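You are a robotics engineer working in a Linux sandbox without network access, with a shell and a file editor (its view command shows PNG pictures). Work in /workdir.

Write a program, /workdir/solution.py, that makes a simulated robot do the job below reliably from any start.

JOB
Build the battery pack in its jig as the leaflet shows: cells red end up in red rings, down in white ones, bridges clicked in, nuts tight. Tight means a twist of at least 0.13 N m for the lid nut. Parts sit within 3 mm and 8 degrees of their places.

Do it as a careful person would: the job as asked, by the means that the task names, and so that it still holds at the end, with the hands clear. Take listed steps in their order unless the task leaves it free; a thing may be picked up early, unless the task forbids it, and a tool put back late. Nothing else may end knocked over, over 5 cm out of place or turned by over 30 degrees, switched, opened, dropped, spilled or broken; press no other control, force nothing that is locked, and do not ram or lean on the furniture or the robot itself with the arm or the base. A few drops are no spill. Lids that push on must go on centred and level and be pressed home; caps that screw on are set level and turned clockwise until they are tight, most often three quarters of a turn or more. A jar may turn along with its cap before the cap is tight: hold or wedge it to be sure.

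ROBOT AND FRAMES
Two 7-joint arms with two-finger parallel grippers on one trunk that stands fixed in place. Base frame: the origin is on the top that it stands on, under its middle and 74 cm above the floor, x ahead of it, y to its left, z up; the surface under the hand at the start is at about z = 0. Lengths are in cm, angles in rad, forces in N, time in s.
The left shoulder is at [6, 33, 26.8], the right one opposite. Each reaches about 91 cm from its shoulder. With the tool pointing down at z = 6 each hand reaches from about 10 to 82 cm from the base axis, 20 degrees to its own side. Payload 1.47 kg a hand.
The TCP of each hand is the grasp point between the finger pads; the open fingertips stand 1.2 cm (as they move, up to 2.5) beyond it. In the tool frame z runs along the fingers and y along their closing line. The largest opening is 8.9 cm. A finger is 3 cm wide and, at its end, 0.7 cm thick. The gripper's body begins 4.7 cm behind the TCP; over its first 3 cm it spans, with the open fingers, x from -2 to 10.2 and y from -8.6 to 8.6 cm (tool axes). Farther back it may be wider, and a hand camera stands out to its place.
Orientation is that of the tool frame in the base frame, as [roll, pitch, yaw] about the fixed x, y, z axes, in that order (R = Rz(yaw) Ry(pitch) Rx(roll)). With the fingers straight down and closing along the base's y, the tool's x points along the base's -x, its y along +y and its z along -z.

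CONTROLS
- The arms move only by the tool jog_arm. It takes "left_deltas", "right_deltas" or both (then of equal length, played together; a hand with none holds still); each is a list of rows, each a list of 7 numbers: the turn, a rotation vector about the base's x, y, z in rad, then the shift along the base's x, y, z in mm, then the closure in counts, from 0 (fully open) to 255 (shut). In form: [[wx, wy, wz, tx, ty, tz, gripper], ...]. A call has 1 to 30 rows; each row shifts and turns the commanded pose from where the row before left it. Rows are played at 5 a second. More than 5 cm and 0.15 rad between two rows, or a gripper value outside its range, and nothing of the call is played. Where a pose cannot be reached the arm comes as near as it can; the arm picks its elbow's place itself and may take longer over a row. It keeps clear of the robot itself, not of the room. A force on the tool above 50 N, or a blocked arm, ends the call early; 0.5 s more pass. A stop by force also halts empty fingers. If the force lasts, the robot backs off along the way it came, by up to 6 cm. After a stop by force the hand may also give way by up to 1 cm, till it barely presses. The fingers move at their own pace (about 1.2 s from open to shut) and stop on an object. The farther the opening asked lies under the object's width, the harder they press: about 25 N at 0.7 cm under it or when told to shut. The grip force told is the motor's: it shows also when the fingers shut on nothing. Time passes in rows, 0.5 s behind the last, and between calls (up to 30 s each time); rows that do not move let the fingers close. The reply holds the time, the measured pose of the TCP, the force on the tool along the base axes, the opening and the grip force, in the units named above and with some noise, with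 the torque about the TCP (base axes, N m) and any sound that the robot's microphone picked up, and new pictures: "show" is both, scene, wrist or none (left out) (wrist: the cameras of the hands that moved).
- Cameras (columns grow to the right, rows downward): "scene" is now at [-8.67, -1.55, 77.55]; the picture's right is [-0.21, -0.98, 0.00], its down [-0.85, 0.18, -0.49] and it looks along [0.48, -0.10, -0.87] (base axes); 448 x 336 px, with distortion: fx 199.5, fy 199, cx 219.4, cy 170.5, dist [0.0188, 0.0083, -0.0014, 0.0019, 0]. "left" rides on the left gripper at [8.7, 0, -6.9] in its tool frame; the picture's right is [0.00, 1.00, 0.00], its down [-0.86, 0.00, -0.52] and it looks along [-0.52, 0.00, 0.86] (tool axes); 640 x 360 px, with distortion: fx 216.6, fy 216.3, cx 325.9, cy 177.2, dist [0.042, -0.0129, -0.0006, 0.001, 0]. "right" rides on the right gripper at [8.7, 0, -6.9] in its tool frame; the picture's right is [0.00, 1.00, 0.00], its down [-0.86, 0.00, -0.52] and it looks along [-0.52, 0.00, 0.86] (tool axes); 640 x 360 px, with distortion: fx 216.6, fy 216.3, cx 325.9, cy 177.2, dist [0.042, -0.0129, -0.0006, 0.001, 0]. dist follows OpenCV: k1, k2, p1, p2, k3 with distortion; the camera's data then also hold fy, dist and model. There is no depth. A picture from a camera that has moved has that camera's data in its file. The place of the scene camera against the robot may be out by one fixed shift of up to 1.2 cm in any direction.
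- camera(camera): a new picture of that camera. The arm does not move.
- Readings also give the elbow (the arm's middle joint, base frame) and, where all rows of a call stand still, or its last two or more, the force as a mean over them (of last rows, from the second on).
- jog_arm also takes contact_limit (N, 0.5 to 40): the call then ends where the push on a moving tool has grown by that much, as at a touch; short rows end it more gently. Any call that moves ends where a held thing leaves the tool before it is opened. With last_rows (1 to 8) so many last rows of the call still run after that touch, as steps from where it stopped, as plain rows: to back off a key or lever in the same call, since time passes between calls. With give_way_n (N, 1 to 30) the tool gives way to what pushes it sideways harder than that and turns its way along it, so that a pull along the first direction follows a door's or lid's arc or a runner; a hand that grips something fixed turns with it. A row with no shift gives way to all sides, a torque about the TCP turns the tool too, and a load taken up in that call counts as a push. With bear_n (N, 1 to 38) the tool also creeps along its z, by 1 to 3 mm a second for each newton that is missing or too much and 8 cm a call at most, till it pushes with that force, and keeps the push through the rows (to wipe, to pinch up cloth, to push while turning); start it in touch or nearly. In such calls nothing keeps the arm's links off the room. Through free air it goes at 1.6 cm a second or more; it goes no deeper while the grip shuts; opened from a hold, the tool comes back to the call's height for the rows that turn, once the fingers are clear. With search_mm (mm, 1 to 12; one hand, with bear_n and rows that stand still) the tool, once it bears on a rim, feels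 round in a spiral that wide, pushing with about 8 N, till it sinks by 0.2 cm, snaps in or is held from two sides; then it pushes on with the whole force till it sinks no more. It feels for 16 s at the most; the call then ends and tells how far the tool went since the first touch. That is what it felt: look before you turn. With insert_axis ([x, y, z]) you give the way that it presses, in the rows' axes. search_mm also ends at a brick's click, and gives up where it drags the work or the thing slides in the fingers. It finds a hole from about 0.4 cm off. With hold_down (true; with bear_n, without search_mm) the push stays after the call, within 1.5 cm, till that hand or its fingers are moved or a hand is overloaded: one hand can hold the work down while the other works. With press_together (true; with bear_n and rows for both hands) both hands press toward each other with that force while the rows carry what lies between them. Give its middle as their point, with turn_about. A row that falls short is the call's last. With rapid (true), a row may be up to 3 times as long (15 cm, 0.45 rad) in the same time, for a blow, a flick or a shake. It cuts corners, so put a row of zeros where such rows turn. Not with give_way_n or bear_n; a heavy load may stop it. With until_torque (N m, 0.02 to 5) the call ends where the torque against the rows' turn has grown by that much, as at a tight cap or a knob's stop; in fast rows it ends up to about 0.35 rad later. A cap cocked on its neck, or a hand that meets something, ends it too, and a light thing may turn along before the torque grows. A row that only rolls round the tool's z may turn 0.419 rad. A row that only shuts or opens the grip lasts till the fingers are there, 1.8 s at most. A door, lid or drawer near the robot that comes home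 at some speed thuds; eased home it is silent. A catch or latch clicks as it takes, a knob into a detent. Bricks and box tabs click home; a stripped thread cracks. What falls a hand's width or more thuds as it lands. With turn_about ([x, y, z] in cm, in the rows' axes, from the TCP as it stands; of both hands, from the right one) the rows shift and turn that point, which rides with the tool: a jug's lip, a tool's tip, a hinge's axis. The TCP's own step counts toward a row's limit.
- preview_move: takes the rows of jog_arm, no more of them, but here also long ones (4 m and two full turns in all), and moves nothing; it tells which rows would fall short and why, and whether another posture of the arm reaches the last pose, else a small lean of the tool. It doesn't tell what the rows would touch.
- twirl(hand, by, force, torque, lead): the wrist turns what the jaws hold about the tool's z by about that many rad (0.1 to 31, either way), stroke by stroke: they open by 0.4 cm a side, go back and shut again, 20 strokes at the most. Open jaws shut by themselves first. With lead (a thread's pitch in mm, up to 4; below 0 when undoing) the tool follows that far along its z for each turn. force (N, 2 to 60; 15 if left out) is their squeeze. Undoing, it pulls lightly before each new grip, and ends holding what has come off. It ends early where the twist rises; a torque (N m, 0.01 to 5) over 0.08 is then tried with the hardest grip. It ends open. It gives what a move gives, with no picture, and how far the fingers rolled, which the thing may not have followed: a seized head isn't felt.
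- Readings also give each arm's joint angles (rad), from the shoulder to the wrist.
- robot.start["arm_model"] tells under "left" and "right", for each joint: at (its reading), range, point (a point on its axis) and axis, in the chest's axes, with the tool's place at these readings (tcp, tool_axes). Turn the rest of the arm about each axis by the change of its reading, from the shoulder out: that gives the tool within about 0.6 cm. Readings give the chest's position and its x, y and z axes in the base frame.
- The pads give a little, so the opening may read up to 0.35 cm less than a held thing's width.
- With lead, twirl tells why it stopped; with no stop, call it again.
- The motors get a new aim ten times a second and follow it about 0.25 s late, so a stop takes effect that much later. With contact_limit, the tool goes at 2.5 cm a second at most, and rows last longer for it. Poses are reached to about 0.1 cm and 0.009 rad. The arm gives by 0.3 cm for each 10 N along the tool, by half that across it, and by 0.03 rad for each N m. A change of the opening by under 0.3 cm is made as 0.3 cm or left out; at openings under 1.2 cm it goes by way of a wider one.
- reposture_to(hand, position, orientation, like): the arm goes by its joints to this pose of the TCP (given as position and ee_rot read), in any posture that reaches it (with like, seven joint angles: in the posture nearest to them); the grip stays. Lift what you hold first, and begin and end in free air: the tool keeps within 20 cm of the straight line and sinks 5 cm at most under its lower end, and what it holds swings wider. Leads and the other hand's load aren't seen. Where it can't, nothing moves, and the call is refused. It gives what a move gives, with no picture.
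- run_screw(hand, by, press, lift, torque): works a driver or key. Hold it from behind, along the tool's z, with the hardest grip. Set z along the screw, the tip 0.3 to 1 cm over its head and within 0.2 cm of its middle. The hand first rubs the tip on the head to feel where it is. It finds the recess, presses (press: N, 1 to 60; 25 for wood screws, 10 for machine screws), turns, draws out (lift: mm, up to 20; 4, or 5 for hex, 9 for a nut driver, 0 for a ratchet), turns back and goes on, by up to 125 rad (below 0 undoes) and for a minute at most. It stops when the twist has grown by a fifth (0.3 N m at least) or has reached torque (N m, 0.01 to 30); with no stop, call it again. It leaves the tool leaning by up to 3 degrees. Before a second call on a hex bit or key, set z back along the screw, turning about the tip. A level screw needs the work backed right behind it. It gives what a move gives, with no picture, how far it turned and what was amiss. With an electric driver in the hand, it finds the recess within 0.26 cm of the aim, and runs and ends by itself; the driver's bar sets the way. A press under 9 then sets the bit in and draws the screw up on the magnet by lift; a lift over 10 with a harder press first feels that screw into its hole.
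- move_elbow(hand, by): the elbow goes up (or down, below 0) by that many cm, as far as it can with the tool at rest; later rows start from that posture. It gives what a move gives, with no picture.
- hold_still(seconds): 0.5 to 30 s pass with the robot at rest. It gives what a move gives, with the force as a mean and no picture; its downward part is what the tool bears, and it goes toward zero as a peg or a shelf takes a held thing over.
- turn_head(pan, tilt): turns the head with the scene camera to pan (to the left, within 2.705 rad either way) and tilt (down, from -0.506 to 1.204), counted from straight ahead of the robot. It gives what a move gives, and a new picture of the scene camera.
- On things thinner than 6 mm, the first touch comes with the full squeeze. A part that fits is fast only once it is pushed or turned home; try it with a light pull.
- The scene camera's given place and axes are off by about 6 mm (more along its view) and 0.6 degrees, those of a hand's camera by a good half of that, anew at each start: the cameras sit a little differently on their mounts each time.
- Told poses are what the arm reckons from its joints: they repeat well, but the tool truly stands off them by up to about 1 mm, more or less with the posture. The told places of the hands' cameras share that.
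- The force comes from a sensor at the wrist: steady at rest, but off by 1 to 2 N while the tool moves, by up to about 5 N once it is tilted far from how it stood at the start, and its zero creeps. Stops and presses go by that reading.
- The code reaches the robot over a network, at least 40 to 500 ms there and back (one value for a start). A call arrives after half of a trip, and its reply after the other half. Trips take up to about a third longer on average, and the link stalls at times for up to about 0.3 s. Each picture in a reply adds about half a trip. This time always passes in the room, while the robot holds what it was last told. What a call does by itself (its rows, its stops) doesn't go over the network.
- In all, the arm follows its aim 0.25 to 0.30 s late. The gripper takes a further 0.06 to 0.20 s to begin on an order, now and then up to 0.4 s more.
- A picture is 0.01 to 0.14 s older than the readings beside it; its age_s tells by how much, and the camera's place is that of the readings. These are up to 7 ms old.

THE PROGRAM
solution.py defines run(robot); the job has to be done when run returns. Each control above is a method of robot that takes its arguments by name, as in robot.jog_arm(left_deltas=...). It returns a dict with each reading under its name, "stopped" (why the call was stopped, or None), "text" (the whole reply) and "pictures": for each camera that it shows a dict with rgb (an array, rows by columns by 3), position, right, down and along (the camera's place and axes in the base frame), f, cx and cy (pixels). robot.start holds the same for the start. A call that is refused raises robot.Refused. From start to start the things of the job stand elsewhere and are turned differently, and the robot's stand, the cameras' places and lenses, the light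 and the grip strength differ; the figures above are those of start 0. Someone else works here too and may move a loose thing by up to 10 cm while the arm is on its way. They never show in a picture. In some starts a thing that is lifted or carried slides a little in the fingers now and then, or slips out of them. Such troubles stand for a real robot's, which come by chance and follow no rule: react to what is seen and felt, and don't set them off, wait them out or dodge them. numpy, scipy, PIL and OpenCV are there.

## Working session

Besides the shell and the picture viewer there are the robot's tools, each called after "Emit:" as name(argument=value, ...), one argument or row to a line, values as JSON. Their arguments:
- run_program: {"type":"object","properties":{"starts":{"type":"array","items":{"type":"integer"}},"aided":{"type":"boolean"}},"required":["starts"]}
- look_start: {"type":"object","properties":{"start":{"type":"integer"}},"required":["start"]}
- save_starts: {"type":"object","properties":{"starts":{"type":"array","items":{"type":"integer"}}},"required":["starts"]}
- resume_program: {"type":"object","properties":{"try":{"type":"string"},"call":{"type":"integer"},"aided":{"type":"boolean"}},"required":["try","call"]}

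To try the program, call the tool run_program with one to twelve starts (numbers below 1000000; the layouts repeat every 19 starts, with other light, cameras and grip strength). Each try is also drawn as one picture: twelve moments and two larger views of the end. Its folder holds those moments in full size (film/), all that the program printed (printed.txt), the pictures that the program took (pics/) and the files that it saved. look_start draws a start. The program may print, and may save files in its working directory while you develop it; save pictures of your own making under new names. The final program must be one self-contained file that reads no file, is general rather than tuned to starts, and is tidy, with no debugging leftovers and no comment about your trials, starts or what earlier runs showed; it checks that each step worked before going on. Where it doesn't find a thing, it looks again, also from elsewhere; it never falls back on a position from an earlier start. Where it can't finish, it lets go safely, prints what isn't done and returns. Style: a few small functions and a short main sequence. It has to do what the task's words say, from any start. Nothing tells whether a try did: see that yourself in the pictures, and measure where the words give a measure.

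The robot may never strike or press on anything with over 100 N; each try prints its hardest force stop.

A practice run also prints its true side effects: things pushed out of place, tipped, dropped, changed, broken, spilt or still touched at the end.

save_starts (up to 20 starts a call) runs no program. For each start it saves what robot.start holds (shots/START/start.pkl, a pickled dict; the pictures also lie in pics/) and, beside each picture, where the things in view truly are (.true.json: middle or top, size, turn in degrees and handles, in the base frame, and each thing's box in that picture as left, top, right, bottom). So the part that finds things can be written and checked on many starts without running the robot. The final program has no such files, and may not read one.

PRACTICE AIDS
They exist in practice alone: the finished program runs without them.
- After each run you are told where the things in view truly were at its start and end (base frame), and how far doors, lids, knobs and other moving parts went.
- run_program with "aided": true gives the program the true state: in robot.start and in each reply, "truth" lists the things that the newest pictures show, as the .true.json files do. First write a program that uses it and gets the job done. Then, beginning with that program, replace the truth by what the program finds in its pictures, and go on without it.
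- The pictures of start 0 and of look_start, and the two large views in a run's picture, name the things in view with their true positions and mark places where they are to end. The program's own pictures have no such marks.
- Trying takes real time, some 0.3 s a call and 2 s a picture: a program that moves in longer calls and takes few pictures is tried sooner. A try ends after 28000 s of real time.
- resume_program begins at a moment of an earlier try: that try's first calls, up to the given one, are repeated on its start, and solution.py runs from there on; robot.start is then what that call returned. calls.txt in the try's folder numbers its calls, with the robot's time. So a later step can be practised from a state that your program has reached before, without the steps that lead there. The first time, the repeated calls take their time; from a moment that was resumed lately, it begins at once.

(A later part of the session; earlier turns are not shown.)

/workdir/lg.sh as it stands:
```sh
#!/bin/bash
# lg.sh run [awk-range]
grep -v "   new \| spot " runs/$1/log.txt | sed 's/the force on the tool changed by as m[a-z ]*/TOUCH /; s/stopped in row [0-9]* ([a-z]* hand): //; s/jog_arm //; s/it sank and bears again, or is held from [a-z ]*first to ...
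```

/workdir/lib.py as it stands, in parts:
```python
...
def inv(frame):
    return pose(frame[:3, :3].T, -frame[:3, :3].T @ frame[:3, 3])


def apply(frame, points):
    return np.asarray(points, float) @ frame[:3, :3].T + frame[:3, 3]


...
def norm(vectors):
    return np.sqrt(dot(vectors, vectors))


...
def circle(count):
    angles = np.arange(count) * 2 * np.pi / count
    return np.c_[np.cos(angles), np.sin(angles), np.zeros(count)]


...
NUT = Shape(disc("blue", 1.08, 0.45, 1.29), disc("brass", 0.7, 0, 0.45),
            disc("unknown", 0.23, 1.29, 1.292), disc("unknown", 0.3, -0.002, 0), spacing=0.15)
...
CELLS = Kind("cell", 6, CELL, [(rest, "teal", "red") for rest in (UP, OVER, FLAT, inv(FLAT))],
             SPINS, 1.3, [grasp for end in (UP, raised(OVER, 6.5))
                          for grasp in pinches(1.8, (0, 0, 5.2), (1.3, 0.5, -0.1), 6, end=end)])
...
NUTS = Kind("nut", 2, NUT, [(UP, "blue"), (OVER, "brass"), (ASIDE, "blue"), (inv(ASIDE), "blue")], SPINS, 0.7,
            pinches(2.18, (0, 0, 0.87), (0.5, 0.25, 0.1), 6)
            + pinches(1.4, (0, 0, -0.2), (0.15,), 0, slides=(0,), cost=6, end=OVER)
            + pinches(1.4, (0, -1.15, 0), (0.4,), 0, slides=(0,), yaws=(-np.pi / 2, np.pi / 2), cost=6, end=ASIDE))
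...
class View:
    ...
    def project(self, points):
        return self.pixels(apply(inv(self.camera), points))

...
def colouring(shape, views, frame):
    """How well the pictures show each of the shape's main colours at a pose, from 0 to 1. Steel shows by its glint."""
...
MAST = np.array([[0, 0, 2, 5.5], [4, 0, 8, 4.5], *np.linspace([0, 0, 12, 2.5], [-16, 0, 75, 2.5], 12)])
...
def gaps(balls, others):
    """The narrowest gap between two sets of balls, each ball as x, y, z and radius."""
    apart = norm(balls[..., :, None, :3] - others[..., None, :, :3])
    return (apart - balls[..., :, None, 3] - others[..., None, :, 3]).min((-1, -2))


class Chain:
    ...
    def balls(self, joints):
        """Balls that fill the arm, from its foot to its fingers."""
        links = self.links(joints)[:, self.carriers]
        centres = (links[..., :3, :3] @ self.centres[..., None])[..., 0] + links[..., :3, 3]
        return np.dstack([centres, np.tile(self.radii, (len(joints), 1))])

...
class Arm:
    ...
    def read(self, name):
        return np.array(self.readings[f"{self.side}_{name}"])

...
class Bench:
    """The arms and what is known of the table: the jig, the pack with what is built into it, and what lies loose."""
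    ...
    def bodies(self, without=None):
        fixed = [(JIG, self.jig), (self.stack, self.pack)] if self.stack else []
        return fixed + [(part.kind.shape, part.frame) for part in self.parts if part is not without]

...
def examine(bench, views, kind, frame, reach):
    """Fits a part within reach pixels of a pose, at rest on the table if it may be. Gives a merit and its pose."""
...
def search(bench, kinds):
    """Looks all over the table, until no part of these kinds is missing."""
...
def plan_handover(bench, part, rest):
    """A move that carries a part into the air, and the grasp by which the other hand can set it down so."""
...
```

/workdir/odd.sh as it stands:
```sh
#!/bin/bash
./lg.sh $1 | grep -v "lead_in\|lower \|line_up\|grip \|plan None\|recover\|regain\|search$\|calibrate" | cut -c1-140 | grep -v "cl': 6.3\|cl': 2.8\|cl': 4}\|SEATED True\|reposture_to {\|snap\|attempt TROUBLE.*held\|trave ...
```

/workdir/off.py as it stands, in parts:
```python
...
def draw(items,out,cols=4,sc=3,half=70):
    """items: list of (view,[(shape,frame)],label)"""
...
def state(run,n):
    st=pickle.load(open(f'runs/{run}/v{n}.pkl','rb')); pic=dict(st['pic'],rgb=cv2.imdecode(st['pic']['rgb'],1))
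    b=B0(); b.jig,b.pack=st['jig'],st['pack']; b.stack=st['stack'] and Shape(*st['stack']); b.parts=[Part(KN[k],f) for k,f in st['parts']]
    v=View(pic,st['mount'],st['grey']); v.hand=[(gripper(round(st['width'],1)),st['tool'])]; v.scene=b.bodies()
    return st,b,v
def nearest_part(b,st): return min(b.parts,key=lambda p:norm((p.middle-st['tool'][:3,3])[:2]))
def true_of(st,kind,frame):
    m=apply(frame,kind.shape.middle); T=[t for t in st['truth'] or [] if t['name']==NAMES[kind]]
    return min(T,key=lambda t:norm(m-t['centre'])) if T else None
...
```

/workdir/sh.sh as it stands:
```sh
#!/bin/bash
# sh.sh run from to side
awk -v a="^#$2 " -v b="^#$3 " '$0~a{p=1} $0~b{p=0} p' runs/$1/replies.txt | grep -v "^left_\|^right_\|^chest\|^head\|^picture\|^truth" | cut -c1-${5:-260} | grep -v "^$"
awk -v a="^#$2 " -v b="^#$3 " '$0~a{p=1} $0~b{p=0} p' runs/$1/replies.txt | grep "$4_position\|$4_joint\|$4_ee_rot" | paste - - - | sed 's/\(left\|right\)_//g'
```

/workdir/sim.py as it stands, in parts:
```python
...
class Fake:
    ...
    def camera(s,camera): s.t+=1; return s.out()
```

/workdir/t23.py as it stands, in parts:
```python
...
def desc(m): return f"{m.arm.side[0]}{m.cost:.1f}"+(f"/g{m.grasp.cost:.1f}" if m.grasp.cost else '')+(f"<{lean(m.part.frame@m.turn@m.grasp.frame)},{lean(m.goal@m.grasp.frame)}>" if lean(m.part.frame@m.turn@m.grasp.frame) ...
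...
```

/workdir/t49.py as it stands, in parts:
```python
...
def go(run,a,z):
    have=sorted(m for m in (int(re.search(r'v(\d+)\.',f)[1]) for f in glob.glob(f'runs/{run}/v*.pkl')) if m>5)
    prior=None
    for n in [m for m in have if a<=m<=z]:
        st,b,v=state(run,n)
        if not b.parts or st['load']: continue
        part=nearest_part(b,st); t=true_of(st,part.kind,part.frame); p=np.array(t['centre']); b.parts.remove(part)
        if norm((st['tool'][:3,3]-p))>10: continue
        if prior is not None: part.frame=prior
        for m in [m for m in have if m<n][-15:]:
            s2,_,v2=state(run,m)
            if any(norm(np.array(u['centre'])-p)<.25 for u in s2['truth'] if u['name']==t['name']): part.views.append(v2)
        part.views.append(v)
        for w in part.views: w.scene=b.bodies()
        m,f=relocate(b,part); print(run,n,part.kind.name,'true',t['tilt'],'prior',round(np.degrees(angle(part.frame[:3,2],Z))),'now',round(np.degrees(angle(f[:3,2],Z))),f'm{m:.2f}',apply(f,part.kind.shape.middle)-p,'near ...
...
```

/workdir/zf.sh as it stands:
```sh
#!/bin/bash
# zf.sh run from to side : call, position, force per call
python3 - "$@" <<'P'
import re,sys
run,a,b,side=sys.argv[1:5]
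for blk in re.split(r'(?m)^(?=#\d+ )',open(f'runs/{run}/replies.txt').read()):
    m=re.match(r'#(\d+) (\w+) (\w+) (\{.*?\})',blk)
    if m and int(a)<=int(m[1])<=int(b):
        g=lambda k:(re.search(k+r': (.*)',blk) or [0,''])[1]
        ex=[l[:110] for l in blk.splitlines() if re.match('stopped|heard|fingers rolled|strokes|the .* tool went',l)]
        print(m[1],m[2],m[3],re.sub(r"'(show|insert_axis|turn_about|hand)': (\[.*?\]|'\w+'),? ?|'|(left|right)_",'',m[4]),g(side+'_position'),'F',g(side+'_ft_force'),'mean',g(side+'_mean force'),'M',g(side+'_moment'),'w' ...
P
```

```bash
cd /workdir && for s in 1031 1032; do ./lg.sh 021_start$s | grep -B14 "Traceback" | cut -c1-200; done; ./lg.sh 021_start1039 | awk '/nut/{f=1} f' | cut -c1-150 | sed -n 1,400p | grep -v "reposture_to {}\|recover\|^.*search$" | tail -n +8 | head -120
```

```text
 360.3 #109 SEATED True 0.76 0.81 cell [ 35.42 -12.06 4.45] t180 y-90.2 err [ 0.12 0.04 -0.05] t180 y-130.0
 360.3 #109 plan left cost 1.8 g0.0 w6.05 lean 10,0 yaw 150,90 from [37.69 20.72 2.04]
 364.9 #110 refresh True [0.12 0.01] [0.14, 0.31, 0.26, 0.83] upper holder [37.78 20.77 1.99] t10 y150.2 err [ 0.18 0.07 -0.01] t10 y150.0
 378.5 #114 grip 6.12
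 382.1 #116 CHAOS drop upper holder [37.52 14.24 15.89]
 383.5 #117 left {} None heard: thud [35.12 4.11 16.99] F [ 0.7 0.7 -0.1] w 6.73
 385.8 #118 travel TROUBLE the held thing left the tool
 385.8 #118 line_up TROUBLE the held thing left the tool
 385.8 #118 attempt TROUBLE the held thing left the tool
 385.8 #118 recover
 389.5 #120 regain
 425.6 #128 SEATED False 0.19 0.57 upper holder [33.68 -9.45 7.95] t0 y-90.2 err [ -3.62 -23.35 5.85] t0 y136.0
 425.6 #128 search
 425.6 #128 plan None
 425.6 #128 Traceback (most recent call last):
 254.1 #79 lead_in True 0.01 [-0.4 0.5 0.1]
 257.5 #81 SEATED True 0.66 0.91 cell [ 35.3 -11.94 4.45] t180 y-89.6 err [ 0. 0.16 -0.05] t180 y-105.0
 257.5 #81 plan left cost 1.6 g0.0 w6.05 lean 0,0 yaw -89,-90 from [44.41 6.2 2.05]
 261.0 #82 refresh True [0.09 0. ] [0.62, 0.66, 0.89, 0.89] upper holder [44.39 6.11 2.05] t0 y91.3 err [-0.01 0.11 -0.05] t0 y91.0
 269.3 #86 grip 6.08
 273.4 #88 CHAOS drop upper holder [29.78 -7.26 14.96]
 276.8 #90 travel TROUBLE the held thing left the tool
 276.8 #90 line_up TROUBLE the held thing left the tool
 276.8 #90 attempt TROUBLE the held thing left the tool
 276.8 #90 recover
 280.2 #92 regain
 310.7 #99 SEATED False 0.22 0.58 upper holder [33.53 -9.35 7.95] t0 y-89.6 err [ 9.93 -0.85 5.55] t180 y117.0
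 310.7 #99 search
 310.7 #99 plan None
 310.7 #99 Traceback (most recent call last):
1094.8 #337 SEATED False 0.07 0.0 nut [28.56 -4.39 11.45] t0 y-89.9 err [-6.94 4.81 9.95] t180 y135.0
1094.8 #337 plan None
1094.8 #337 plan left cost 4.2 g1.8 w2.18 lean 0,0 yaw 30,60 from [36.67 -6.97 1.44]
1104.7 #338 refresh True [0.11 0.01] [0.29, 0.29, 0.94, 0.93] nut [36.78 -6.97 1.44] t0 y0.6 err [ 0.08 -0.07 -0.06] t0 y-90.0
1111.3 #341 grip 2.18
1112.8 #342 set_down
1120.8 #344 left {'cl': 4} TOUCH [38.18 14.85 3.5 ] F [ 0.1 -0.7 0.2] w 2.11
1124.2 #346 plan left cost 2.0 g0.0 w2.18 lean 0,0 yaw -105,-135 from [37.43 14.4 1.44]
1130.2 #347 refresh True [0.14 0.01] [0.94, 0.93, 0.94, 0.92] nut [37.44 14.26 1.44] t0 y-150.6 err [-0.06 -0.14 -0.06] t0 y-106.0
1137.7 #351 grip 2.18
1142.5 #353 inspect [-0.01 0.01 -0. ] [-0. 0.5 0. ] [0.6, 0.45, 0.03, 0.07] nut [28.54 -4.35 14.16] t1 y45.2 err [-0.06 -0.15 -0.04] t1 y-135.0
1148.9 #358 line_up pack [28.52 -9.69] -89.17 0.64 resid [-0.03 -0.03]
1150.1 #359 borne 0.19
1152.3 #360 left {'cl': 2.8} TOUCH [28.4 -4.52 14.1 ] F [ 0.3 -0.1 -0.1] w 2.18
1152.3 #360 lower 0.37
1152.3 #360 lead_in True 0.37 [ 0.3 -0.1 -0.1]
1157.3 #363 borne 3.45
1217.4 #365 left twirl {} None fingers rolled: 13.998 [28.56 -4.39 13.84] F [ 0.3 -0.6 0. ] w 3.28
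1221.1 #367 SEATED True 0.87 0.9 nut [28.44 -4.47 11.45] t0 y-89.2 err [-0.06 -0.17 -0.15] t0 y34.0
1221.1 #367 plan None
1221.1 #367 plan None
1221.1 #367 plan_handover right cost 11.9 g6.0 w1.4 lean 0,90 yaw -0,0 from [35.5 -9.34 1.45]
1236.5 #370 refresh TROUBLE the nut is not where it was
1236.5 #370 attempt TROUBLE the nut is not where it was
1240.5 #371 regain
1272.1 #379 SEATED False 0.1 0.0 nut [ 28.6 -14.9 11.45] t0 y-89.2 err [ 0.1 -10.6 -0.15] t0 y34.0
1272.1 #379 plan None
1272.1 #379 plan None
1272.1 #379 plan_handover right cost 11.9 g6.0 w1.4 lean 0,90 yaw 0,0 from [35.5 -9.18 1.45]
1281.0 #380 refresh True [0.06 0.01] [0.74, 0.71, 0.74, 0.76] nut [35.44 -9.16 1.45] t180 y-0.3 err [-0.06 0.04 -0.05] t180 y135.0
1289.3 #383 grip 1.4
1290.8 #384 hand_over
1293.0 #385 right {} the held thing left the tool; the comma heard: thud [31.66 -8.07 17.33] F [ 0. 0. -0.1] w 0.0
1293.0 #385 CHAOS drop nut [30.65 -7.33 14.72]
1295.8 #387 travel TROUBLE the held thing left the tool
1295.8 #387 hand_over TROUBLE the held thing left the tool
1295.8 #387 attempt TROUBLE the held thing left the tool
1299.2 #389 regain
1333.0 #397 SEATED False 0.09 0.0 nut [ 28.6 -14.9 11.45] t0 y-89.2 err [ 0.1 -10.6 -0.15] t0 y34.0
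1333.0 #397 plan None
1333.0 #397 plan None
1333.0 #397 plan_handover right cost 11.2 g6.0 w1.4 lean 0,45 yaw 13,113 from [ 38.51 -18.44 1.87]
1352.4 #398 refresh TROUBLE the nut is not where it was
1352.4 #398 attempt TROUBLE the nut is not where it was
1356.5 #399 regain
1386.0 #405 SEATED False 0.1 0.0 nut [ 28.6 -14.9 11.45] t0 y-89.2 err [ 0.1 -10.6 -0.15] t0 y34.0
1386.0 #405 plan None
1386.0 #405 plan None
1386.0 #405 plan_handover right cost 11.2 g6.0 w1.4 lean 0,45 yaw 12,113 from [ 38.48 -18.44 1.87]
1406.6 #406 refresh TROUBLE the nut is not where it was
1406.6 #406 attempt TROUBLE the nut is not where it was
1410.7 #407 regain
1441.0 #414 SEATED False 0.1 0.0 nut [ 28.6 -14.9 11.45] t0 y-89.2 err [ 0.1 -10.6 -0.15] t0 y34.0
1529.4 #428 attempt TROUBLE no nut was found
1536.7 #429 regain
1564.1 #436 SEATED False 0.09 0.0 nut [ 28.6 -14.9 11.45] t0 y-89.2 err [ 0.1 -10.6 -0.15] t0 y34.0
1564.1 #436 plan None
1564.1 #436 plan None
1564.1 #436 plan_handover right cost 11.2 g6.0 w1.4 lean 0,45 yaw 12,113 from [ 38.49 -18.45 1.87]
1580.9 #437 refresh TROUBLE the nut is not where it was
1580.9 #437 attempt TROUBLE the nut is not where it was
1585.2 #438 regain
1615.0 #444 SEATED False 0.09 0.0 nut [ 28.6 -14.9 11.45] t0 y-89.2 err [ 0.1 -10.6 -0.15] t0 y34.0
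1702.4 #458 attempt TROUBLE no nut was found
1707.9 #459 regain
1735.6 #466 SEATED False 0.1 0.0 nut [ 28.6 -14.9 11.45] t0 y-89.2 err [ 0.1 -10.6 -0.15] t0 y34.0
1735.6 #466 plan None
1735.6 #466 plan None
1735.6 #466 plan_handover right cost 11.2 g6.0 w1.4 lean 0,45 yaw 12,113 from [ 38.48 -18.45 1.87]
1750.8 #467 refresh TROUBLE the nut is not where it was
1750.8 #467 attempt TROUBLE the nut is not where it was
1754.7 #468 regain
1784.6 #474 SEATED False 0.09 0.0 nut [ 28.6 -14.9 11.45] t0 y-89.2 err [ 0.1 -10.6 -0.15] t0 y34.0
1861.1 #487 plan None
1861.1 #487 plan right cost 8.3 g3.8 w2.18 lean 30,30 yaw -135,90 from [ -3.5 -41.97 0.64]
1876.9 #490 refresh TROUBLE the nut is not where it was
1876.9 #490 attempt TROUBLE the nut is not where it was
1879.5 #491 regain
1907.6 #501 SEATED False 0.1 0.0 nut [ 28.6 -14.9 11.45] t0 y-89.2 err [ 0.1 -10.6 -0.15] t0 y34.0
1907.6 #501 plan None
1907.6 #501 plan right cost 3.7 g1.5 w2.18 lean 6,0 yaw 150,180 from [ 41.35 -13.09 0.91]
1920.1 #502 refresh False [6.66 2.13] [0.74, 0.6, 0.58, 0.66] nut [ 38.49 -18.46 1.87] t90 y99.8 err [-0.01 -0.06 -0.03] t90 y103.0
1920.1 #502 plan None
1920.1 #502 plan None
1920.1 #502 plan_handover right cost 11.2 g6.0 w1.4 lean 0,45 yaw 10,113 from [ 38.49 -18.46 1.87]
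1936.9 #503 refresh TROUBLE the nut is not where it was
1936.9 #503 attempt TROUBLE the nut is not where it was
1940.0 #504 regain
1970.2 #510 SEATED False 0.1 0.0 nut [ 28.6 -14.9 11.45] t0 y-89.2 err [ 0.1 -10.6 -0.15] t0 y34.0
2062.8 #524 attempt TROUBLE no nut was found
2071.0 #525 regain
2098.4 #532 SEATED False 0.1 0.0 nut [ 28.6 -14.9 11.45] t0 y-89.2 err [ 0.1 -10.6 -0.15] t0 y34.0
2098.4 #532 plan None
2098.4 #532 plan None
2098.4 #532 plan_handover right cost 11.2 g6.0 w1.4 lean 0,45 yaw 12,113 from [ 38.48 -18.45 1.87]
2115.6 #533 refresh TROUBLE the nut is not where it was
2115.6 #533 attempt TROUBLE the nut is not where it was
2119.9 #534 regain
2149.8 #540 SEATED False 0.1 0.0 nut [ 28.6 -14.9 11.45] t0 y-89.2 err [ 0.1 -10.6 -0.15] t0 y34.0
2230.9 #554 attempt TROUBLE no nut was found
```

```bash
cd /workdir && for s in 1031 1032; do grep "new upper" runs/021_start$s/log.txt; done; cat > /tmp/a.py <<'E'
import sys; sys.path.insert(0,'/workdir')
from off import *
items=[]
for run,n in (('021_start1039',398),('021_start1039',370),('021_start1039',380),('021_start1039',502)):
    st,b,v=state(run,n); part=nearest_part(b,st); t=true_of(st,part.kind,part.frame); b.parts.remove(part); v.scene=b.bodies(); print(t, v.camera[:3,3])
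    m,f=examine(b,[v],NUTS,part.frame,8); print(m,colouring(NUT,[v],f),apply(f,NUT.middle)-t['centre'])
    items.append((v,[(NUT,part.frame)],f'{n} prior'));  items.append((v,[(NUT,f)],f'{n} {m:.2f}'))
draw(items,'v/a.png',cols=4,sc=2)
E
OMP_NUM_THREADS=1 python3 /tmp/a.py
```

```text
  47.0 #12    new upper holder [37.69 20.72  2.04] t10 y150.2
 425.6 #128    new upper holder [37.43 13.92  2.05] t0 y136.3
  46.6 #13    new upper holder [44.41  6.2   2.05] t0 y91.4
 310.7 #99    new upper holder [23.59 -8.42  2.05] t180 y117.3
{'name': 'lid nut', 'centre': [38.5, -18.4, 1.9], 'size': [2.2, 2.2, 1.3], 'yaw': 103.0, 'tilt': 90, 'foot_top_z': [0.4, 3.5]} [ 45.474 -17.12   17.32 ]
0.1814444890934671 0.23866228022875868 [-0.025 -0.019 -0.025]
{'name': 'lid nut', 'centre': [35.5, -9.2, 1.5], 'size': [2.2, 2.2, 1.3], 'yaw': 135.0, 'tilt': 180, 'foot_top_z': [0.8, 2.1]} [44.355 -9.72  17.5  ]
0.3006734225070934 0.38069828104897374 [-0.039  0.019 -0.055]
{'name': 'lid nut', 'centre': [35.5, -9.2, 1.5], 'size': [2.2, 2.2, 1.3], 'yaw': 135.0, 'tilt': 180, 'foot_top_z': [0.8, 2.1]} [44.363 -9.612 17.569]
0.2950183040974332 0.38847951816348103 [-0.059  0.038 -0.055]
{'name': 'lid nut', 'centre': [38.5, -18.4, 1.9], 'size': [2.2, 2.2, 1.3], 'yaw': 103.0, 'tilt': 90, 'foot_top_z': [0.4, 3.5]} [35.072 -8.411 17.489]
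0.40413828406131147 0.989242912242664 [ 2.99   4.72  -1.115]
```

View /workdir/v/a.png

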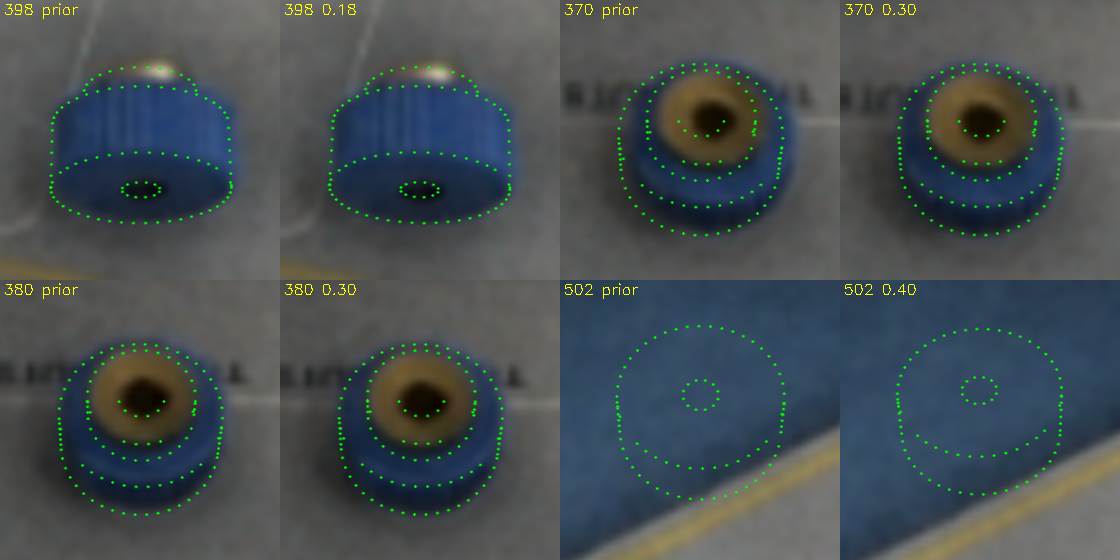

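```bash
cd /workdir && for s in 131 115 132 1040; do echo "== $s"; ./odd.sh 021_start$s | grep -v "twirl\|tighten" | cut -c1-135; done
```

```text
== 131
 90.7 #22 inspect [-0.02 -0.05 -0. ] [ 0.05 -0.2 0. ] cell [31.68 -6.76 16.72] t0 y-150.4 err [-0.12 0.14 -0.08] t0 
 123.2 #36 inspect [ 0.02 0.03 -0. ] [-0. -0.21 0. ] cell [31.66 -9.29 16.7 ] t180 y-90.5 err [-0.04 -0.09 0. ] t18
 189.0 #61 inspect [ 0.04 -0.12 0. ] [ 0.04 -1.39 -0. ] cell [35.14 -6.61 16.75] t178 y164.9 err [-0.06 0.09 -0.05]
 224.2 #77 inspect [-0.04 0.03 -0. ] [-0.14 -0.5 -0. ] cell [35.14 -9.32 16.74] t1 y89.2 err [-0.06 0.18 -0.06] t1 
 255.1 #88 inspect [0.01 0.05 0. ] [-0.03 -0.7 -0. ] cell [ 35.09 -11.87 16.72] t180 y89.8 err [-0.11 0.23 -0.08] t
 287.5 #102 inspect [-0.01 -0.06 0. ] [-0.14 0.31 -0.23] upper holder [26.61 -9.13 14.91] t0 y89.8 err [-0.09 0.17 
 316.6 #113 inspect [ 0.01 0.02 -0. ] [ 0. -0.54 -0.02] bridge [33.57 -6.66 14.26] t0 y-0.2 err [ 0.07 0.14 -0.04] 
 360.5 #132 plan_handover None
 360.5 #132 attempt TROUBLE there is no way to take the bridge
 388.8 #139 unseated 0.02 0.03
 388.8 #139 plan_handover left cost 14.2 g8.7 w4.96 lean 15,86 yaw 22,-9 from [ 19.2 -30.02 0.7 ]
 417.9 #145 hand_over
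 424.5 #146 inspect [-0.18 0.11 -0.04] [-0.03 -0.41 0.07] bridge [43.94 -0.65 26.94] t86 y0.8 err [-0.16 0.05 -0.06]
 476.1 #166 inspect [-0.01 0.07 -0. ] [-0.01 0.4 0.09] bridge [ 33.44 -11.99 14.15] t1 y179.3 err [0.14 0.01 0.05] 
 510.6 #180 inspect [ 0.05 -0.09 0. ] [ 0.02 -0.48 -0.28] board [26.65 -9.55 14.63] t1 y-89.8 err [ 0.05 -0.05 0.03]
 539.9 #193 inspect [-0. -0.01 0. ] [ 0.14 0.07 -0.33] lid [26.62 -9.51 14.26] t1 y-89.5 err [ 0.02 -0.01 -0.04] t1
 565.4 #203 inspect [ 0. -0.03 -0. ] [ 0.01 0.03 -0. ] nut [33.63 -4.18 14.09] t0 y134.9 err [ 0.03 0.02 -0.11] t2 
== 115
 97.6 #20 inspect [-0.02 0.13 0. ] [ 0.13 -0.24 0. ] cell [32.04 -7.13 16.66] t0 y-135.2 err [ 0.14 -0.13 -0.04] t0
 135.8 #35 inspect [-0.01 0.15 -0. ] [-0.03 0.21 -0. ] cell [32.11 -9.58 16.7 ] t180 y-89.9 err [ 0.11 -0.08 0. ] t1
 171.2 #47 inspect [ 0.01 0.15 -0. ] [ 0.16 -0.01 -0. ] cell [ 32.09 -12.19 16.73] t0 y-90.0 err [ 0.19 -0.09 0.03]
 205.5 #58 inspect [-0.01 0.01 0. ] [ 0.06 0.56 -0. ] cell [35.39 -7.1 16.71] t179 y165.2 err [-0.01 -0.1 0.01] t18
 246.1 #73 inspect [-0.05 -0.05 0.01] [-0.15 -0.6 0.09] cell [35.47 -9.63 16.69] t0 y90.1 err [ 0.17 -0.23 -0.01] t
 279.1 #83 inspect [-0.01 -0.09 0. ] [ 0.02 0.36 -0. ] cell [ 35.45 -12.23 16.76] t180 y89.6 err [ 0.05 -0.13 -0.04
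 316.9 #98 left {} the held thing left the tool; the comman [43.67 16.28 16.03] F [0.4 0.5 0.1] w 1.68
 349.5 #106 unseated 0.24 0.57
 386.9 #115 inspect [-0.16 0.2 0. ] [-0.03 -0.04 -0.05] upper holder [26.8 -9.89 14.72] t0 y-90.7 err [ 0.2 -0.09 0.
 407.9 #125 plan left cost 3.4 g0.0 w1.4 lean 15,0 yaw -48,-0 from [ 23.44 -17.46 1.59]
 416.2 #126 refresh False [0.38 0.26] bridge [ 23.69 -17.52 1.5 ] t0 y132.4 err [ 0.19 -0.12 0. ] t0 y42.0
 527.1 #163 travel TROUBLE the arm fell short of a pose
 527.1 #163 attempt TROUBLE the arm fell short of a pose
 553.2 #172 inspect [-0.04 0.03 0.01] [ 0.02 -0.66 0.07] bridge [ 33.53 -12.15 14.21] t1 y-0.1 err [ 0.03 -0.05 0.0
 596.6 #186 inspect [ 0.03 0.12 -0. ] [-0.04 -0.3 0.11] board [26.74 -9.6 14.58] t0 y-90.2 err [ 0.14 -0.1 -0.02] t
 646.7 #205 inspect [-0.01 -0.01 -0. ] [ 0.16 0.17 -0.03] lid [26.61 -9.61 14.24] t0 y-90.4 err [ 0.01 -0.01 -0.06]
== 132
 122.6 #37 inspect [-0. -0.02 0. ] [-0.03 -0.26 0. ] cell [31.67 0.31 16.65] t180 y-89.8 err [-0.03 -0.19 -0.05] t18
 155.1 #51 inspect [-0.01 -0.06 0. ] [-0.19 -0.27 -0. ] cell [31.54 -2.17 16.7 ] t0 y-89.8 err [-0.06 -0.07 -0. ] t
 227.0 #80 inspect [ 0.09 0.09 -0.02] [ 0.06 0.97 -0.04] cell [35.03 0.37 16.67] t1 y90.3 err [-0.17 -0.03 -0.03] t
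 258.1 #91 inspect [-0.02 0.08 -0. ] [-0.01 0.05 -0. ] cell [35.14 -2.25 16.74] t180 y90.2 err [-0.06 0.05 0.04] t17
 288.5 #103 inspect [0.07 0.12 0. ] [0.12 0.01 0.2 ] upper holder [26.18 0.27 15. ] t0 y89.8 err [-0.12 -0.13 0. ] 
 341.8 #125 plan left cost 3.1 g0.3 w1.4 lean 4,15 yaw 25,90 from [ 21.85 -23.88 1.21]
 347.1 #126 refresh True [0.16 0.07] bridge [ 21.7 -23.96 1.17] t13 y22.3 err [-0.1 -0.06 -0.03] t14 y-68.0
 402.8 #151 plan_handover left cost 5.7 g3.6 w4.96 lean 0,45 yaw 2,113 from [19.96 -0.65 0.7 ]
 413.3 #152 refresh True [0.06 0.02] bridge [19.92 -0.69 0.7 ] t90 y90.9 err [-0.08 -0.19 0. ] t90 y-179.0
 421.9 #156 attempt TROUBLE the fingers missed the bridge
 457.3 #165 unseated 0.06 0.02
 457.3 #165 plan_handover right cost 9.1 g6.3 w4.96 lean 15,58 yaw 24,-122 from [12.72 -0.12 0.7 ]
 484.1 #168 refresh True [0.26 0.03] bridge [12.9 0.07 0.7 ] t90 y112.0 err [0.1 0.07 0. ] t90 y-155.0
 495.8 #174 hand_over
 501.3 #175 inspect [-0.11 -0.07 0.07] [ 0.25 0.74 -0.61] bridge [44.22 0.72 27.33] t58 y0.5 err [ 0.02 0.02 -0.17] 
 548.3 #192 inspect [-0.01 0.07 0. ] [ 0.01 0.57 -0.06] bridge [33.55 -2.3 14.17] t0 y-179.9 err [ 0.15 -0.1 -0.03] 
 585.5 #208 inspect [ 0.01 -0.06 0. ] [ 0.03 -0.29 -0.03] board [26.45 0.29 14.67] t0 y-89.9 err [-0.05 -0.11 -0.03]
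 616.9 #222 inspect [ 0.1 -0.07 -0. ] [ 0.1 -0.29 -0.12] lid [26.37 0.45 14.27] t0 y-89.8 err [-0.03 -0.05 -0.03] t
 630.1 #228 left {'bear_n': 9, 'search_mm': 5} SANK: [-0.02, 0.11, -1.9] [33.47 0.27 11.82] F [ 0.4 0.2 -0.1] w 5.61
 741.7 #261 inspect [-0.01 0.13 -0. ] [-0.01 0.13 -0. ] nut [33.34 -5.07 14.17] t0 y120.3 err [-0.16 -0.17 -0.03] t
== 1040
 83.0 #20 inspect [-0.03 0.02 -0. ] [ 0.13 -0.15 0. ] cell [31.64 -2.03 16.71] t0 y-150.1 err [-0.06 -0.03 0.01] t1 
 114.6 #32 inspect [ 0.02 -0.05 0. ] [ 0.01 -0.74 -0. ] cell [31.61 -4.53 16.68] t179 y-89.7 err [-0.09 -0.13 -0.02
 146.9 #46 inspect [-0.03 -0.09 -0. ] [-0.2 -0.39 0. ] cell [31.62 -7.19 16.75] t1 y-89.4 err [-0.08 0.01 0.05] t0 
 181.4 #59 inspect [-0.01 0.02 -0. ] [ 0.05 -0.07 0. ] cell [35.09 -1.98 16.63] t180 y165.5 err [-0.21 0.02 0.03] t
 243.9 #82 inspect [-0.04 0.14 -0. ] [-0.02 0.95 -0. ] cell [35.03 -7.17 16.76] t179 y90.1 err [-0.07 0.03 -0.04] t
 273.7 #93 inspect [-0.04 0.14 0. ] [ 0.1 0.01 -0.04] upper holder [26.23 -4.46 14.96] t0 y90.1 err [-0.17 -0.06 0.0
 275.4 #94 CHAOS drop upper holder [29.93 -4.48 14.93]
 312.1 #105 unseated 0.3 0.86
 334.6 #110 inspect [-0.03 0.15 -0. ] [-0.17 -0.04 0.16] upper holder [26.36 -4.51 14.9 ] t0 y90.0 err [-0.14 -0.01
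 367.1 #123 CHAOS drop bridge [33.48 -1.95 14.19]
 407.2 #134 press_in
 427.5 #141 press_in True
 472.1 #160 attempt TROUBLE the fingers missed the bridge
 502.3 #168 unseated 0.04 0.03
 531.2 #176 inspect [ 0.01 -0. -0. ] [-0.01 -0.76 0.03] bridge [33.48 -7.1 14.18] t1 y-0.2 err [-0.02 -0. -0.02] t1
 567.6 #190 inspect [0.01 0.21 0. ] [-0.08 -0.26 0.37] board [26.2 -4.58 14.53] t1 y-90.2 err [-0.1 -0.08 -0.07] t1
 635.4 #215 CHAOS drop nut [40.89 -0.75 14.16]
 671.2 #226 unseated 0.08 0.0
 770.3 #246 plan_handover right cost 11.9 g6.0 w1.4 lean 0,90 yaw -31,0 from [43.57 -1.71 1.45]
 781.9 #250 right {} the held thing left the tool; the comma [43.42 -1.75 5.37] F [-0.3 -0.3 0.4] w 0.0
 819.3 #260 unseated 0.09 0.0
 819.3 #260 plan_handover right cost 11.9 g6.0 w1.4 lean 0,90 yaw -29,0 from [43.53 -1.64 1.45]
 836.9 #264 hand_over
 841.8 #265 CHAOS drop nut [37.88 2.14 21.57]
 844.6 #267 hand_over TROUBLE the held thing left the tool
 880.4 #277 unseated 0.09 0.0
 880.4 #277 plan_handover right cost 12.0 g6.0 w1.4 lean 0,90 yaw 15,0 from [36.39 8.44 1.45]
 899.6 #281 hand_over
 905.6 #282 inspect [-0.05 -0.03 0. ] [-0.01 0.04 -0. ] nut [44. 0.66 26.98] t90 y-179.7 err [ 0. -0.04 -0.02] t90 
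 959.3 #302 inspect [-0.01 0.2 -0. ] [ 0.01 0.22 -0. ] nut [33.45 -9.83 14.06] t0 y120.0 err [-0.15 -0.03 -0.04] t1 
```

```bash
cd /workdir && ./lg.sh 021_start132 | awk '$2>="#148" && $2<="#166" && length($2)==4' | cut -c1-160; ./zf.sh 021_start132 152 157 left; echo; ./lg.sh 021_start1040 | awk '$2>="#153" && $2<="#172" && length($2)==4' | cut -c1-160; ./zf.sh 021_start1040 156 161 right; echo; ./lg.sh 021_start115 | awk '$2>="#158" && $2<="#168" && length($2)==4' | cut -c1-160; ./sh.sh 021_start115 162 163 right | cut -c1-200 | head -30; grep "new bridge" runs/021_start131/log.txt
```

```text
 397.1 #148 left {'cl': 6.3} TOUCH [33.46 0.37 11.28] F [ 0.4 0. -0.6] w 1.4
 397.1 #148 lower 0.31
 397.1 #148 lead_in True 0.31 [ 0.4 0. -0.6]
 399.0 #149 left {'bear_n': 22} None heard: snap [33.53 0.34 10.95] F [-6.2 8.9 23.4] w 1.4
 402.8 #151 SEATED True 0.96 0.98 bridge [33.46 0.31 8.4 ] t0 y0.1 err [-0.04 -0.09 0. ] t0 y-90.0
 402.8 #151 plan None
 402.8 #151 plan None
 402.8 #151 plan_handover left cost 5.7 g3.6 w4.96 lean 0,45 yaw 2,113 from [19.96 -0.65 0.7 ]
 413.3 #152 refresh True [0.06 0.02] [0.62, 0.96, 0.85, 0.84] bridge [19.92 -0.69 0.7 ] t90 y90.9 err [-0.08 -0.19 0. ] t90 y-179.0
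 421.9 #156 grip TROUBLE the fingers missed the bridge
 421.9 #156 attempt TROUBLE the fingers missed the bridge
 421.9 #156 recover
 423.6 #157 regain
 457.3 #165 SEATED False 0.06 0.02 bridge [33.46 -2.29 8.4 ] t0 y0.1 err [-0.04 -2.69 0. ] t0 y-90.0
 457.3 #165 search
 457.3 #165 plan None
 457.3 #165 plan None
 457.3 #165 plan_handover right cost 9.1 g6.3 w4.96 lean 15,58 yaw 24,-122 from [12.72 -0.12 0.7 ]
152 left jog_arm {deltas: 10, } [19.61, -0.71, 8.71] F [0.0, -0.1, -0.5] mean  M [0.02, 0.01, -0.01] w 6.01
153 left jog_arm {deltas: 2, } [19.65, -0.71, 8.63] F [0.1, -0.2, -0.5] mean  M [0.03, 0.01, -0.01] w 6.01
154 left jog_arm {deltas: 14, contact_limit: 6} [19.65, -0.72, 2.61] F [0.3, -0.5, -0.7] mean  M [0.07, 0.05, -0.01] w 6.01
155 left jog_arm {deltas: 2, } [19.65, -0.71, 2.61] F [0.1, -0.5, -0.2] mean [0.07, -0.44, -0.34] M [0.08, 0.01, -0.01] w 0.0
156 left jog_arm {deltas: 2, } [19.65, -0.72, 2.6] F [-0.1, -0.3, -0.1] mean [0.06, -0.45, -0.33] M [0.04, 0.0, -0.01] w 5.49
157 left jog_arm {deltas: 5, } [19.6, -0.69, 16.12] F [0.2, -0.6, -0.6] mean  M [0.08, 0.04, -0.01] w 5.49

 456.2 #153 SEATED True 0.89 0.94 bridge [33.44 -4.57 8.4 ] t0 y-0.0 err [-0.06 0.03 0. ] t0 y-90.0
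 456.2 #153 plan left cost 4.0 g2.0 w4.96 lean 0,0 yaw -154,-90 from [26.75 -4.33 1.5 ]
 461.1 #154 refresh True [0.06 0. ] [0.65, 0.89, 0.88, 0.88] bridge [26.69 -4.34 1.5 ] t0 y115.8 err [-0.11 -0.04 0. ] t0 y-155.0
 472.1 #160 grip TROUBLE the fingers missed the bridge
 472.1 #160 grip TROUBLE the fingers missed the bridge
 472.1 #160 attempt TROUBLE the fingers missed the bridge
 472.1 #160 recover
 473.8 #161 regain
 502.3 #168 SEATED False 0.04 0.03 bridge [33.44 -7.17 8.4 ] t0 y-0.0 err [-0.06 -2.57 0. ] t0 y-90.0
 502.3 #168 search
 502.3 #168 plan left cost 3.0 g0.0 w1.4 lean 0,0 yaw -68,180 from [25.74 3.25 1.5 ]
 515.5 #169 refresh True [0.05 0.01] [0.54, 0.52, 0.87, 0.86] bridge [25.78 3.3 1.5 ] t0 y112.3 err [-0.12 -0.1 0. ] t0 y-158.0
156 left jog_arm {deltas: 2, } [42.7, -42.36, 40.11] F [-0.2, 0.1, 0.2] mean  M [-0.02, -0.03, 0.01] w 8.88
157 left jog_arm {deltas: 2, } [42.7, -42.36, 40.11] F [-0.2, 0.0, 0.3] mean  M [0.0, -0.03, 0.0] w 8.88
158 left jog_arm {deltas: 14, contact_limit: 6} [42.69, -42.36, 40.11] F [-0.2, 0.0, 0.4] mean  M [0.0, -0.02, 0.01] w 8.88
159 left jog_arm {deltas: 2, } [42.69, -42.36, 40.11] F [-0.2, -0.2, 0.3] mean [-0.16, 0.01, 0.3] M [0.04, -0.03, 0.0] w 8.88
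160 left jog_arm {deltas: 2, } [42.7, -42.36, 40.11] F [-0.3, -0.1, 0.3] mean [-0.17, -0.02, 0.3] M [0.01, -0.04, 0.01] w 8.88
161 left jog_arm {deltas: 5, } [42.7, -42.35, 40.11] F [-0.1, 0.0, 0.4] mean  M [0.01, -0.01, 0.01] w 8.88

 510.6 #159 SEATED True 0.92 0.94 bridge [33.49 -9.59 8.4 ] t0 y-0.1 err [-0.01 -0.09 0. ] t0 y90.0
 510.6 #159 plan left cost 7.2 g0.0 w1.4 lean 0,0 yaw -39,-0 from [ 7.7 -14.47 0.7 ]
 527.1 #163 travel TROUBLE the arm fell short of a pose
 527.1 #163 attempt TROUBLE the arm fell short of a pose
 527.1 #163 recover
 528.9 #164 plan left cost 8.7 g2.1 w1.4 lean 15,15 yaw 141,180 from [ 7.7 -14.47 0.7 ]
 536.2 #166 left reposture_to {} None [ 7.6 -14.37 21.31] F [ 0.5 0.1 -0.7] w 2.52
 538.6 #167 refresh True [0.25 0. ] [0.49, 0.46, 0.59, 0.58] bridge [ 7.48 -14.36 0.7 ] t0 y141.0 err [-0.02 0.04 0. ] t0 y-129.0
#162 left jog_arm {'left_deltas': 9, 'show': 'wrist'} clock: 525.8
left hand out of reach, approached as far as the arm can: row 5 (row 5: the arm would meet the other arm; short by 2.3 cm and 0.052 rad)
left joints allow a turn about the tool's z of: [0.349, 0.0]
position: [42.63, -42.34, 40.04]	ee_rot: [3.135, 0.004, -0.812]	joint angles: [-0.216, -0.304, -0.026, 1.854, -0.012, 1.597, 0.572]
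  47.9 #15    new bridge [ 24.79 -10.79   1.5 ] t0 y40.1
  47.9 #15    new bridge [ 28.   -32.26   1.5 ] t0 y46.5
  47.9 #15    new bridge [ 19.41 -30.33   0.7 ] t180 y113.3
 388.8 #139    new bridge [ 19.2  -30.02   0.7 ] t180 y112.5
```

```bash
cd /workdir && grep "out of reach" runs/021_start117/replies.txt | cut -c1-200 | sort | uniq -c | sort -rn | head -8; grep "^#81 " -A6 runs/021_start117/replies.txt | cut -c1-220; echo; grep -h "out of reach" runs/02[01]_*/replies.txt | sed 's/.*(row[s]* [0-9]*: //; s/; short by.*//' | sort | uniq -c; ./lg.sh 021_start117 | grep "plan left\|plan right" | tail -13
```

```text
      7 left hand out of reach, approached as far as the arm can: row 11 (row 11: the arm would meet the robot's body; short by 0.4 cm and 0.0 rad)
      4 left hand out of reach, approached as far as the arm can: row 12 (row 12: the arm would meet the robot's body; short by 0.4 cm and 0.0 rad)
      1 left hand out of reach, approached as far as the arm can: row 10 (row 10: the arm would meet the robot's body; short by 0.5 cm and 0.0 rad)
      1 left hand out of reach, approached as far as the arm can: row 10 (row 10: the arm would meet the robot's body; short by 0.3 cm and 0.0 rad)
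#81 left jog_arm {'left_deltas': 15, 'show': 'none', 'contact_limit': 6} clock: 273.5
left_position: [-0.23, 21.6, 4.57]
left_ee_rot: [-2.841, -0.503, -0.541]
left_ft_force: [-0.2, -0.2, -0.2]
left_moment: [0.05, -0.06, 0.02]
left_gripper_width: 2.95
left_gripper_force: 0.1

      5 the arm is stretched
      6 the arm would meet the other arm
     13 the arm would meet the robot's body
 252.3 #76 plan left cost 18.3 g6.1 w1.8 lean 33,60 yaw -31,30 from [ 3.17 21.36 0.89]
 319.0 #95 plan left cost 20.8 g6.1 w1.8 lean 33,60 yaw 149,-90 from [ 3.15 21.51 0.89]
 383.5 #114 plan left cost 24.0 g6.1 w1.8 lean 33,60 yaw -31,30 from [ 3.15 21.5 0.89]
 452.2 #134 plan left cost 26.5 g6.1 w1.8 lean 33,60 yaw 149,-90 from [ 3.15 21.48 0.89]
 516.9 #153 plan left cost 29.9 g6.1 w1.8 lean 33,60 yaw -31,30 from [ 3.22 21.46 0.89]
 584.9 #173 plan left cost 32.3 g6.1 w1.8 lean 33,60 yaw 149,-90 from [ 3.19 21.47 0.89]
 651.7 #194 plan left cost 35.7 g6.1 w1.8 lean 33,60 yaw -31,30 from [ 3.19 21.5 0.89]
 719.5 #213 plan left cost 38.1 g6.1 w1.8 lean 33,60 yaw 149,-90 from [ 3.22 21.47 0.89]
 767.8 #229 plan left cost 42.3 g6.1 w1.8 lean 33,60 yaw -31,30 from [ 3.18 21.46 0.89]
 832.3 #248 plan left cost 44.2 g6.1 w1.8 lean 33,60 yaw 149,-90 from [ 3.15 21.5 0.89]
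 895.1 #266 plan left cost 47.9 g6.1 w1.8 lean 33,60 yaw -31,30 from [ 3.17 21.47 0.89]
 961.9 #285 plan left cost 49.9 g6.1 w1.8 lean 33,60 yaw 149,-90 from [ 3.16 21.49 0.89]
1025.8 #304 plan left cost 53.8 g6.1 w1.8 lean 33,60 yaw -31,30 from [ 3.15 21.48 0.89]
```

```bash
cd /workdir && ls runs/021_start117/*.pkl | head -40 | tr '\n' ' '; python3 - <<'E'
import sys; sys.path.insert(0,'/workdir')
from off import *
import glob,re
ns=sorted(int(re.search(r'v(\d+)\.',f)[1]) for f in glob.glob('runs/021_start117/v*.pkl'))
ims=[]
for n in [n for n in ns if 66<n<99][:8]:
    st,b,v=state('021_start117',n)
    if n in (79,98) or st['tool'][0,3]<15:
        im=np.ascontiguousarray(np.clip(v.rgb[:,:,::-1],0,255).astype('u1'))
        for x in (-10,-5,0,5,10):
            for y in (0,10,20,30):
                q=apply(inv(v.camera),np.array([x,y,0.]))
                if q[2]>3:
                    p=v.project(np.array([x,y,0.])); cv2.circle(im,tuple(p.astype(int)),2,(0,255,255),-1); cv2.putText(im,f'{x},{y}',tuple(p.astype(int)+3),0,.35,(0,255,255),1)
        cv2.putText(im,str(n),(3,14),0,.5,(0,255,255),1); ims.append(im)
ims=ims[:4]
while len(ims)%2: ims.append(ims[0]*0)
cv2.imwrite('v/a.png',np.vstack([np.hstack(ims[i:i+2]) for i in range(0,len(ims),2)]))
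E
```

```text
runs/021_start117/v106.pkl runs/021_start117/v109.pkl runs/021_start117/v11.pkl runs/021_start117/v112.pkl runs/021_start117/v114.pkl runs/021_start117/v117.pkl runs/021_start117/v126.pkl runs/021_start117/v129.pkl runs/021_start117/v132.pkl runs/021_start117/v134.pkl runs/021_start117/v137.pkl runs/021_start117/v14.pkl runs/021_start117/v145.pkl runs/021_start117/v148.pkl runs/021_start117/v15.pkl runs/021_start117/v151.pkl runs/021_start117/v153.pkl runs/021_start117/v156.pkl runs/021_start117/v16.pkl runs/021_start117/v165.pkl runs/021_start117/v168.pkl runs/021_start117/v171.pkl runs/021_start117/v173.pkl runs/021_start117/v176.pkl runs/021_start117/v186.pkl runs/021_start117/v189.pkl runs/021_start117/v192.pkl runs/021_start117/v194.pkl runs/021_start117/v197.pkl runs/021_start117/v20.pkl runs/021_start117/v205.pkl runs/021_start117/v208.pkl runs/021_start117/v211.pkl runs/021_start117/v213.pkl runs/021_start117/v216.pkl runs/021_start117/v224.pkl runs/021_start117/v227.pkl runs/021_start117/v229.pkl runs/021_start117/v232.pkl runs/021_start117/v240.pkl 
```

View /workdir/v/a.png

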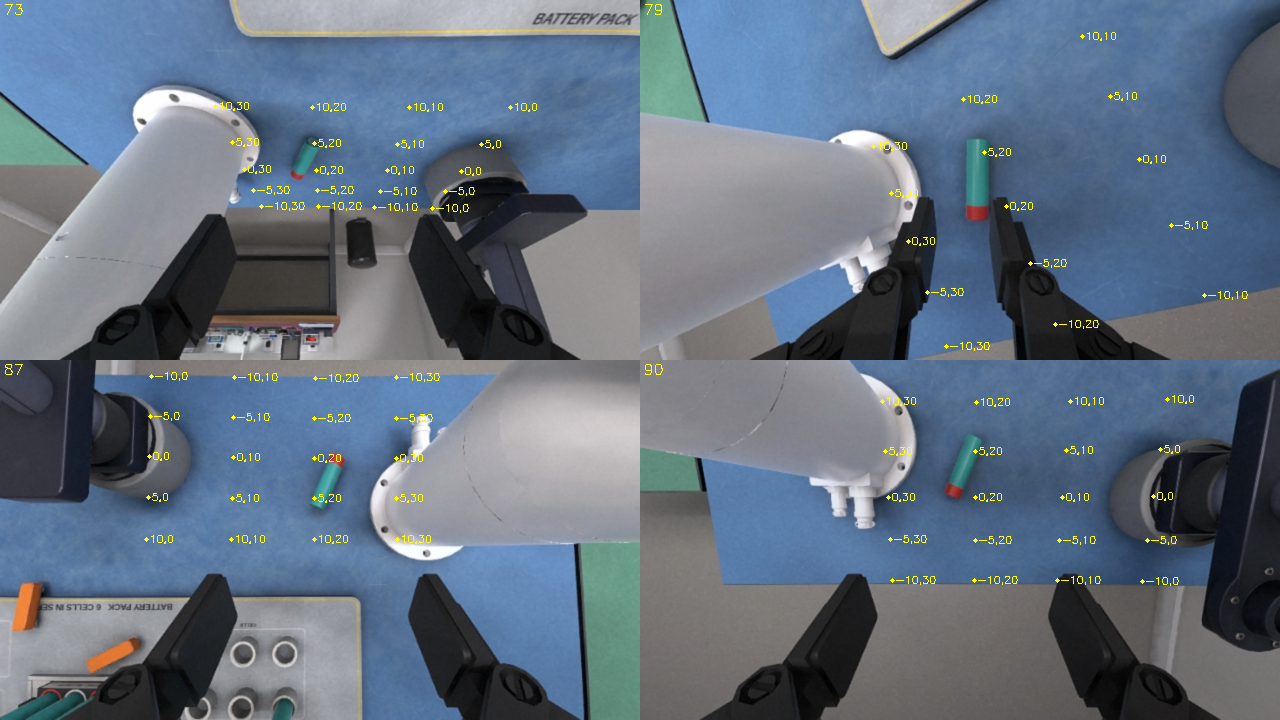

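```bash
cd /workdir && cat > /tmp/a.py <<'E'
import sys; sys.path.insert(0,'/workdir')
from t23 import *
from off import state,nearest_part
import glob
def joints_of(run,n,side):
    txt=open(f'runs/{run}/replies.txt').read().split(f'#{n} ')[1].split('\n#')[0]
    return np.array(eval(re.search(side+r'_joint angles: (\[.*?\])',txt)[1]))[None]
R=Fake(3); b=Bench(R); L=b.arms[0]
for n in (79,81,100,120):
    try: q=joints_of('021_start117',n,'left')
    except Exception as e: print(n,e); continue
    B=L.chain.balls(q)[0]; G=norm(B[15:,None,:3]-B[None,:8,:3])-B[15:,None,3]-B[None,:8,3]
    print(n,q[0],G.min().round(2),np.unravel_index(G.argmin(),G.shape),'col',G[:,:3].min(1),'mast',gaps(B[6:],MAST).round(1))
print(L.chain.centres[:3])
st,b0,v=state('021_start117',79); b.jig,b.pack,b.stack,b.parts=b0.jig,b0.pack,b0.stack,b0.parts; p=nearest_part(b,st)
for rest in CELLS.rests[:2]:
    m,g=plan_handover(b,p,rest); print(m and desc(m), g and g.cost)
E
OMP_NUM_THREADS=1 python3 /tmp/a.py
```

```text
79 [ 2.431 -0.613  0.168  3.009 -0.215  1.244  2.203] 3.13 (np.int64(3), np.int64(2)) col [12.626 14.206  7.833  3.128  8.679  8.092  5.036] mast 12.7
81 [ 2.368 -0.394  0.206  3.049 -0.265  0.993  2.279] 3.22 (np.int64(3), np.int64(1)) col [ 9.507 12.296  7.122  3.218  8.571  7.683  5.136] mast 11.5
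100 [ 2.443 -0.41   0.134  3.051 -0.288  1.018 -0.84 ] 3.09 (np.int64(4), np.int64(1)) col [ 9.608 12.238  6.965  8.394  3.089 10.295  4.992] mast 11.8
120 [ 2.375 -0.4    0.199  3.051 -0.264  1.     2.283] 3.12 (np.int64(3), np.int64(1)) col [ 9.49  12.233  7.023  3.117  8.452  7.546  5.019] mast 11.5
[[ 5.99  33.02   2.682]
 [ 5.99  33.02   9.387]
 [ 5.99  33.02  16.092]]
l12.1/g6.1<33,64> 0.0
l12.9/g6.1<33,74> 0.0
```

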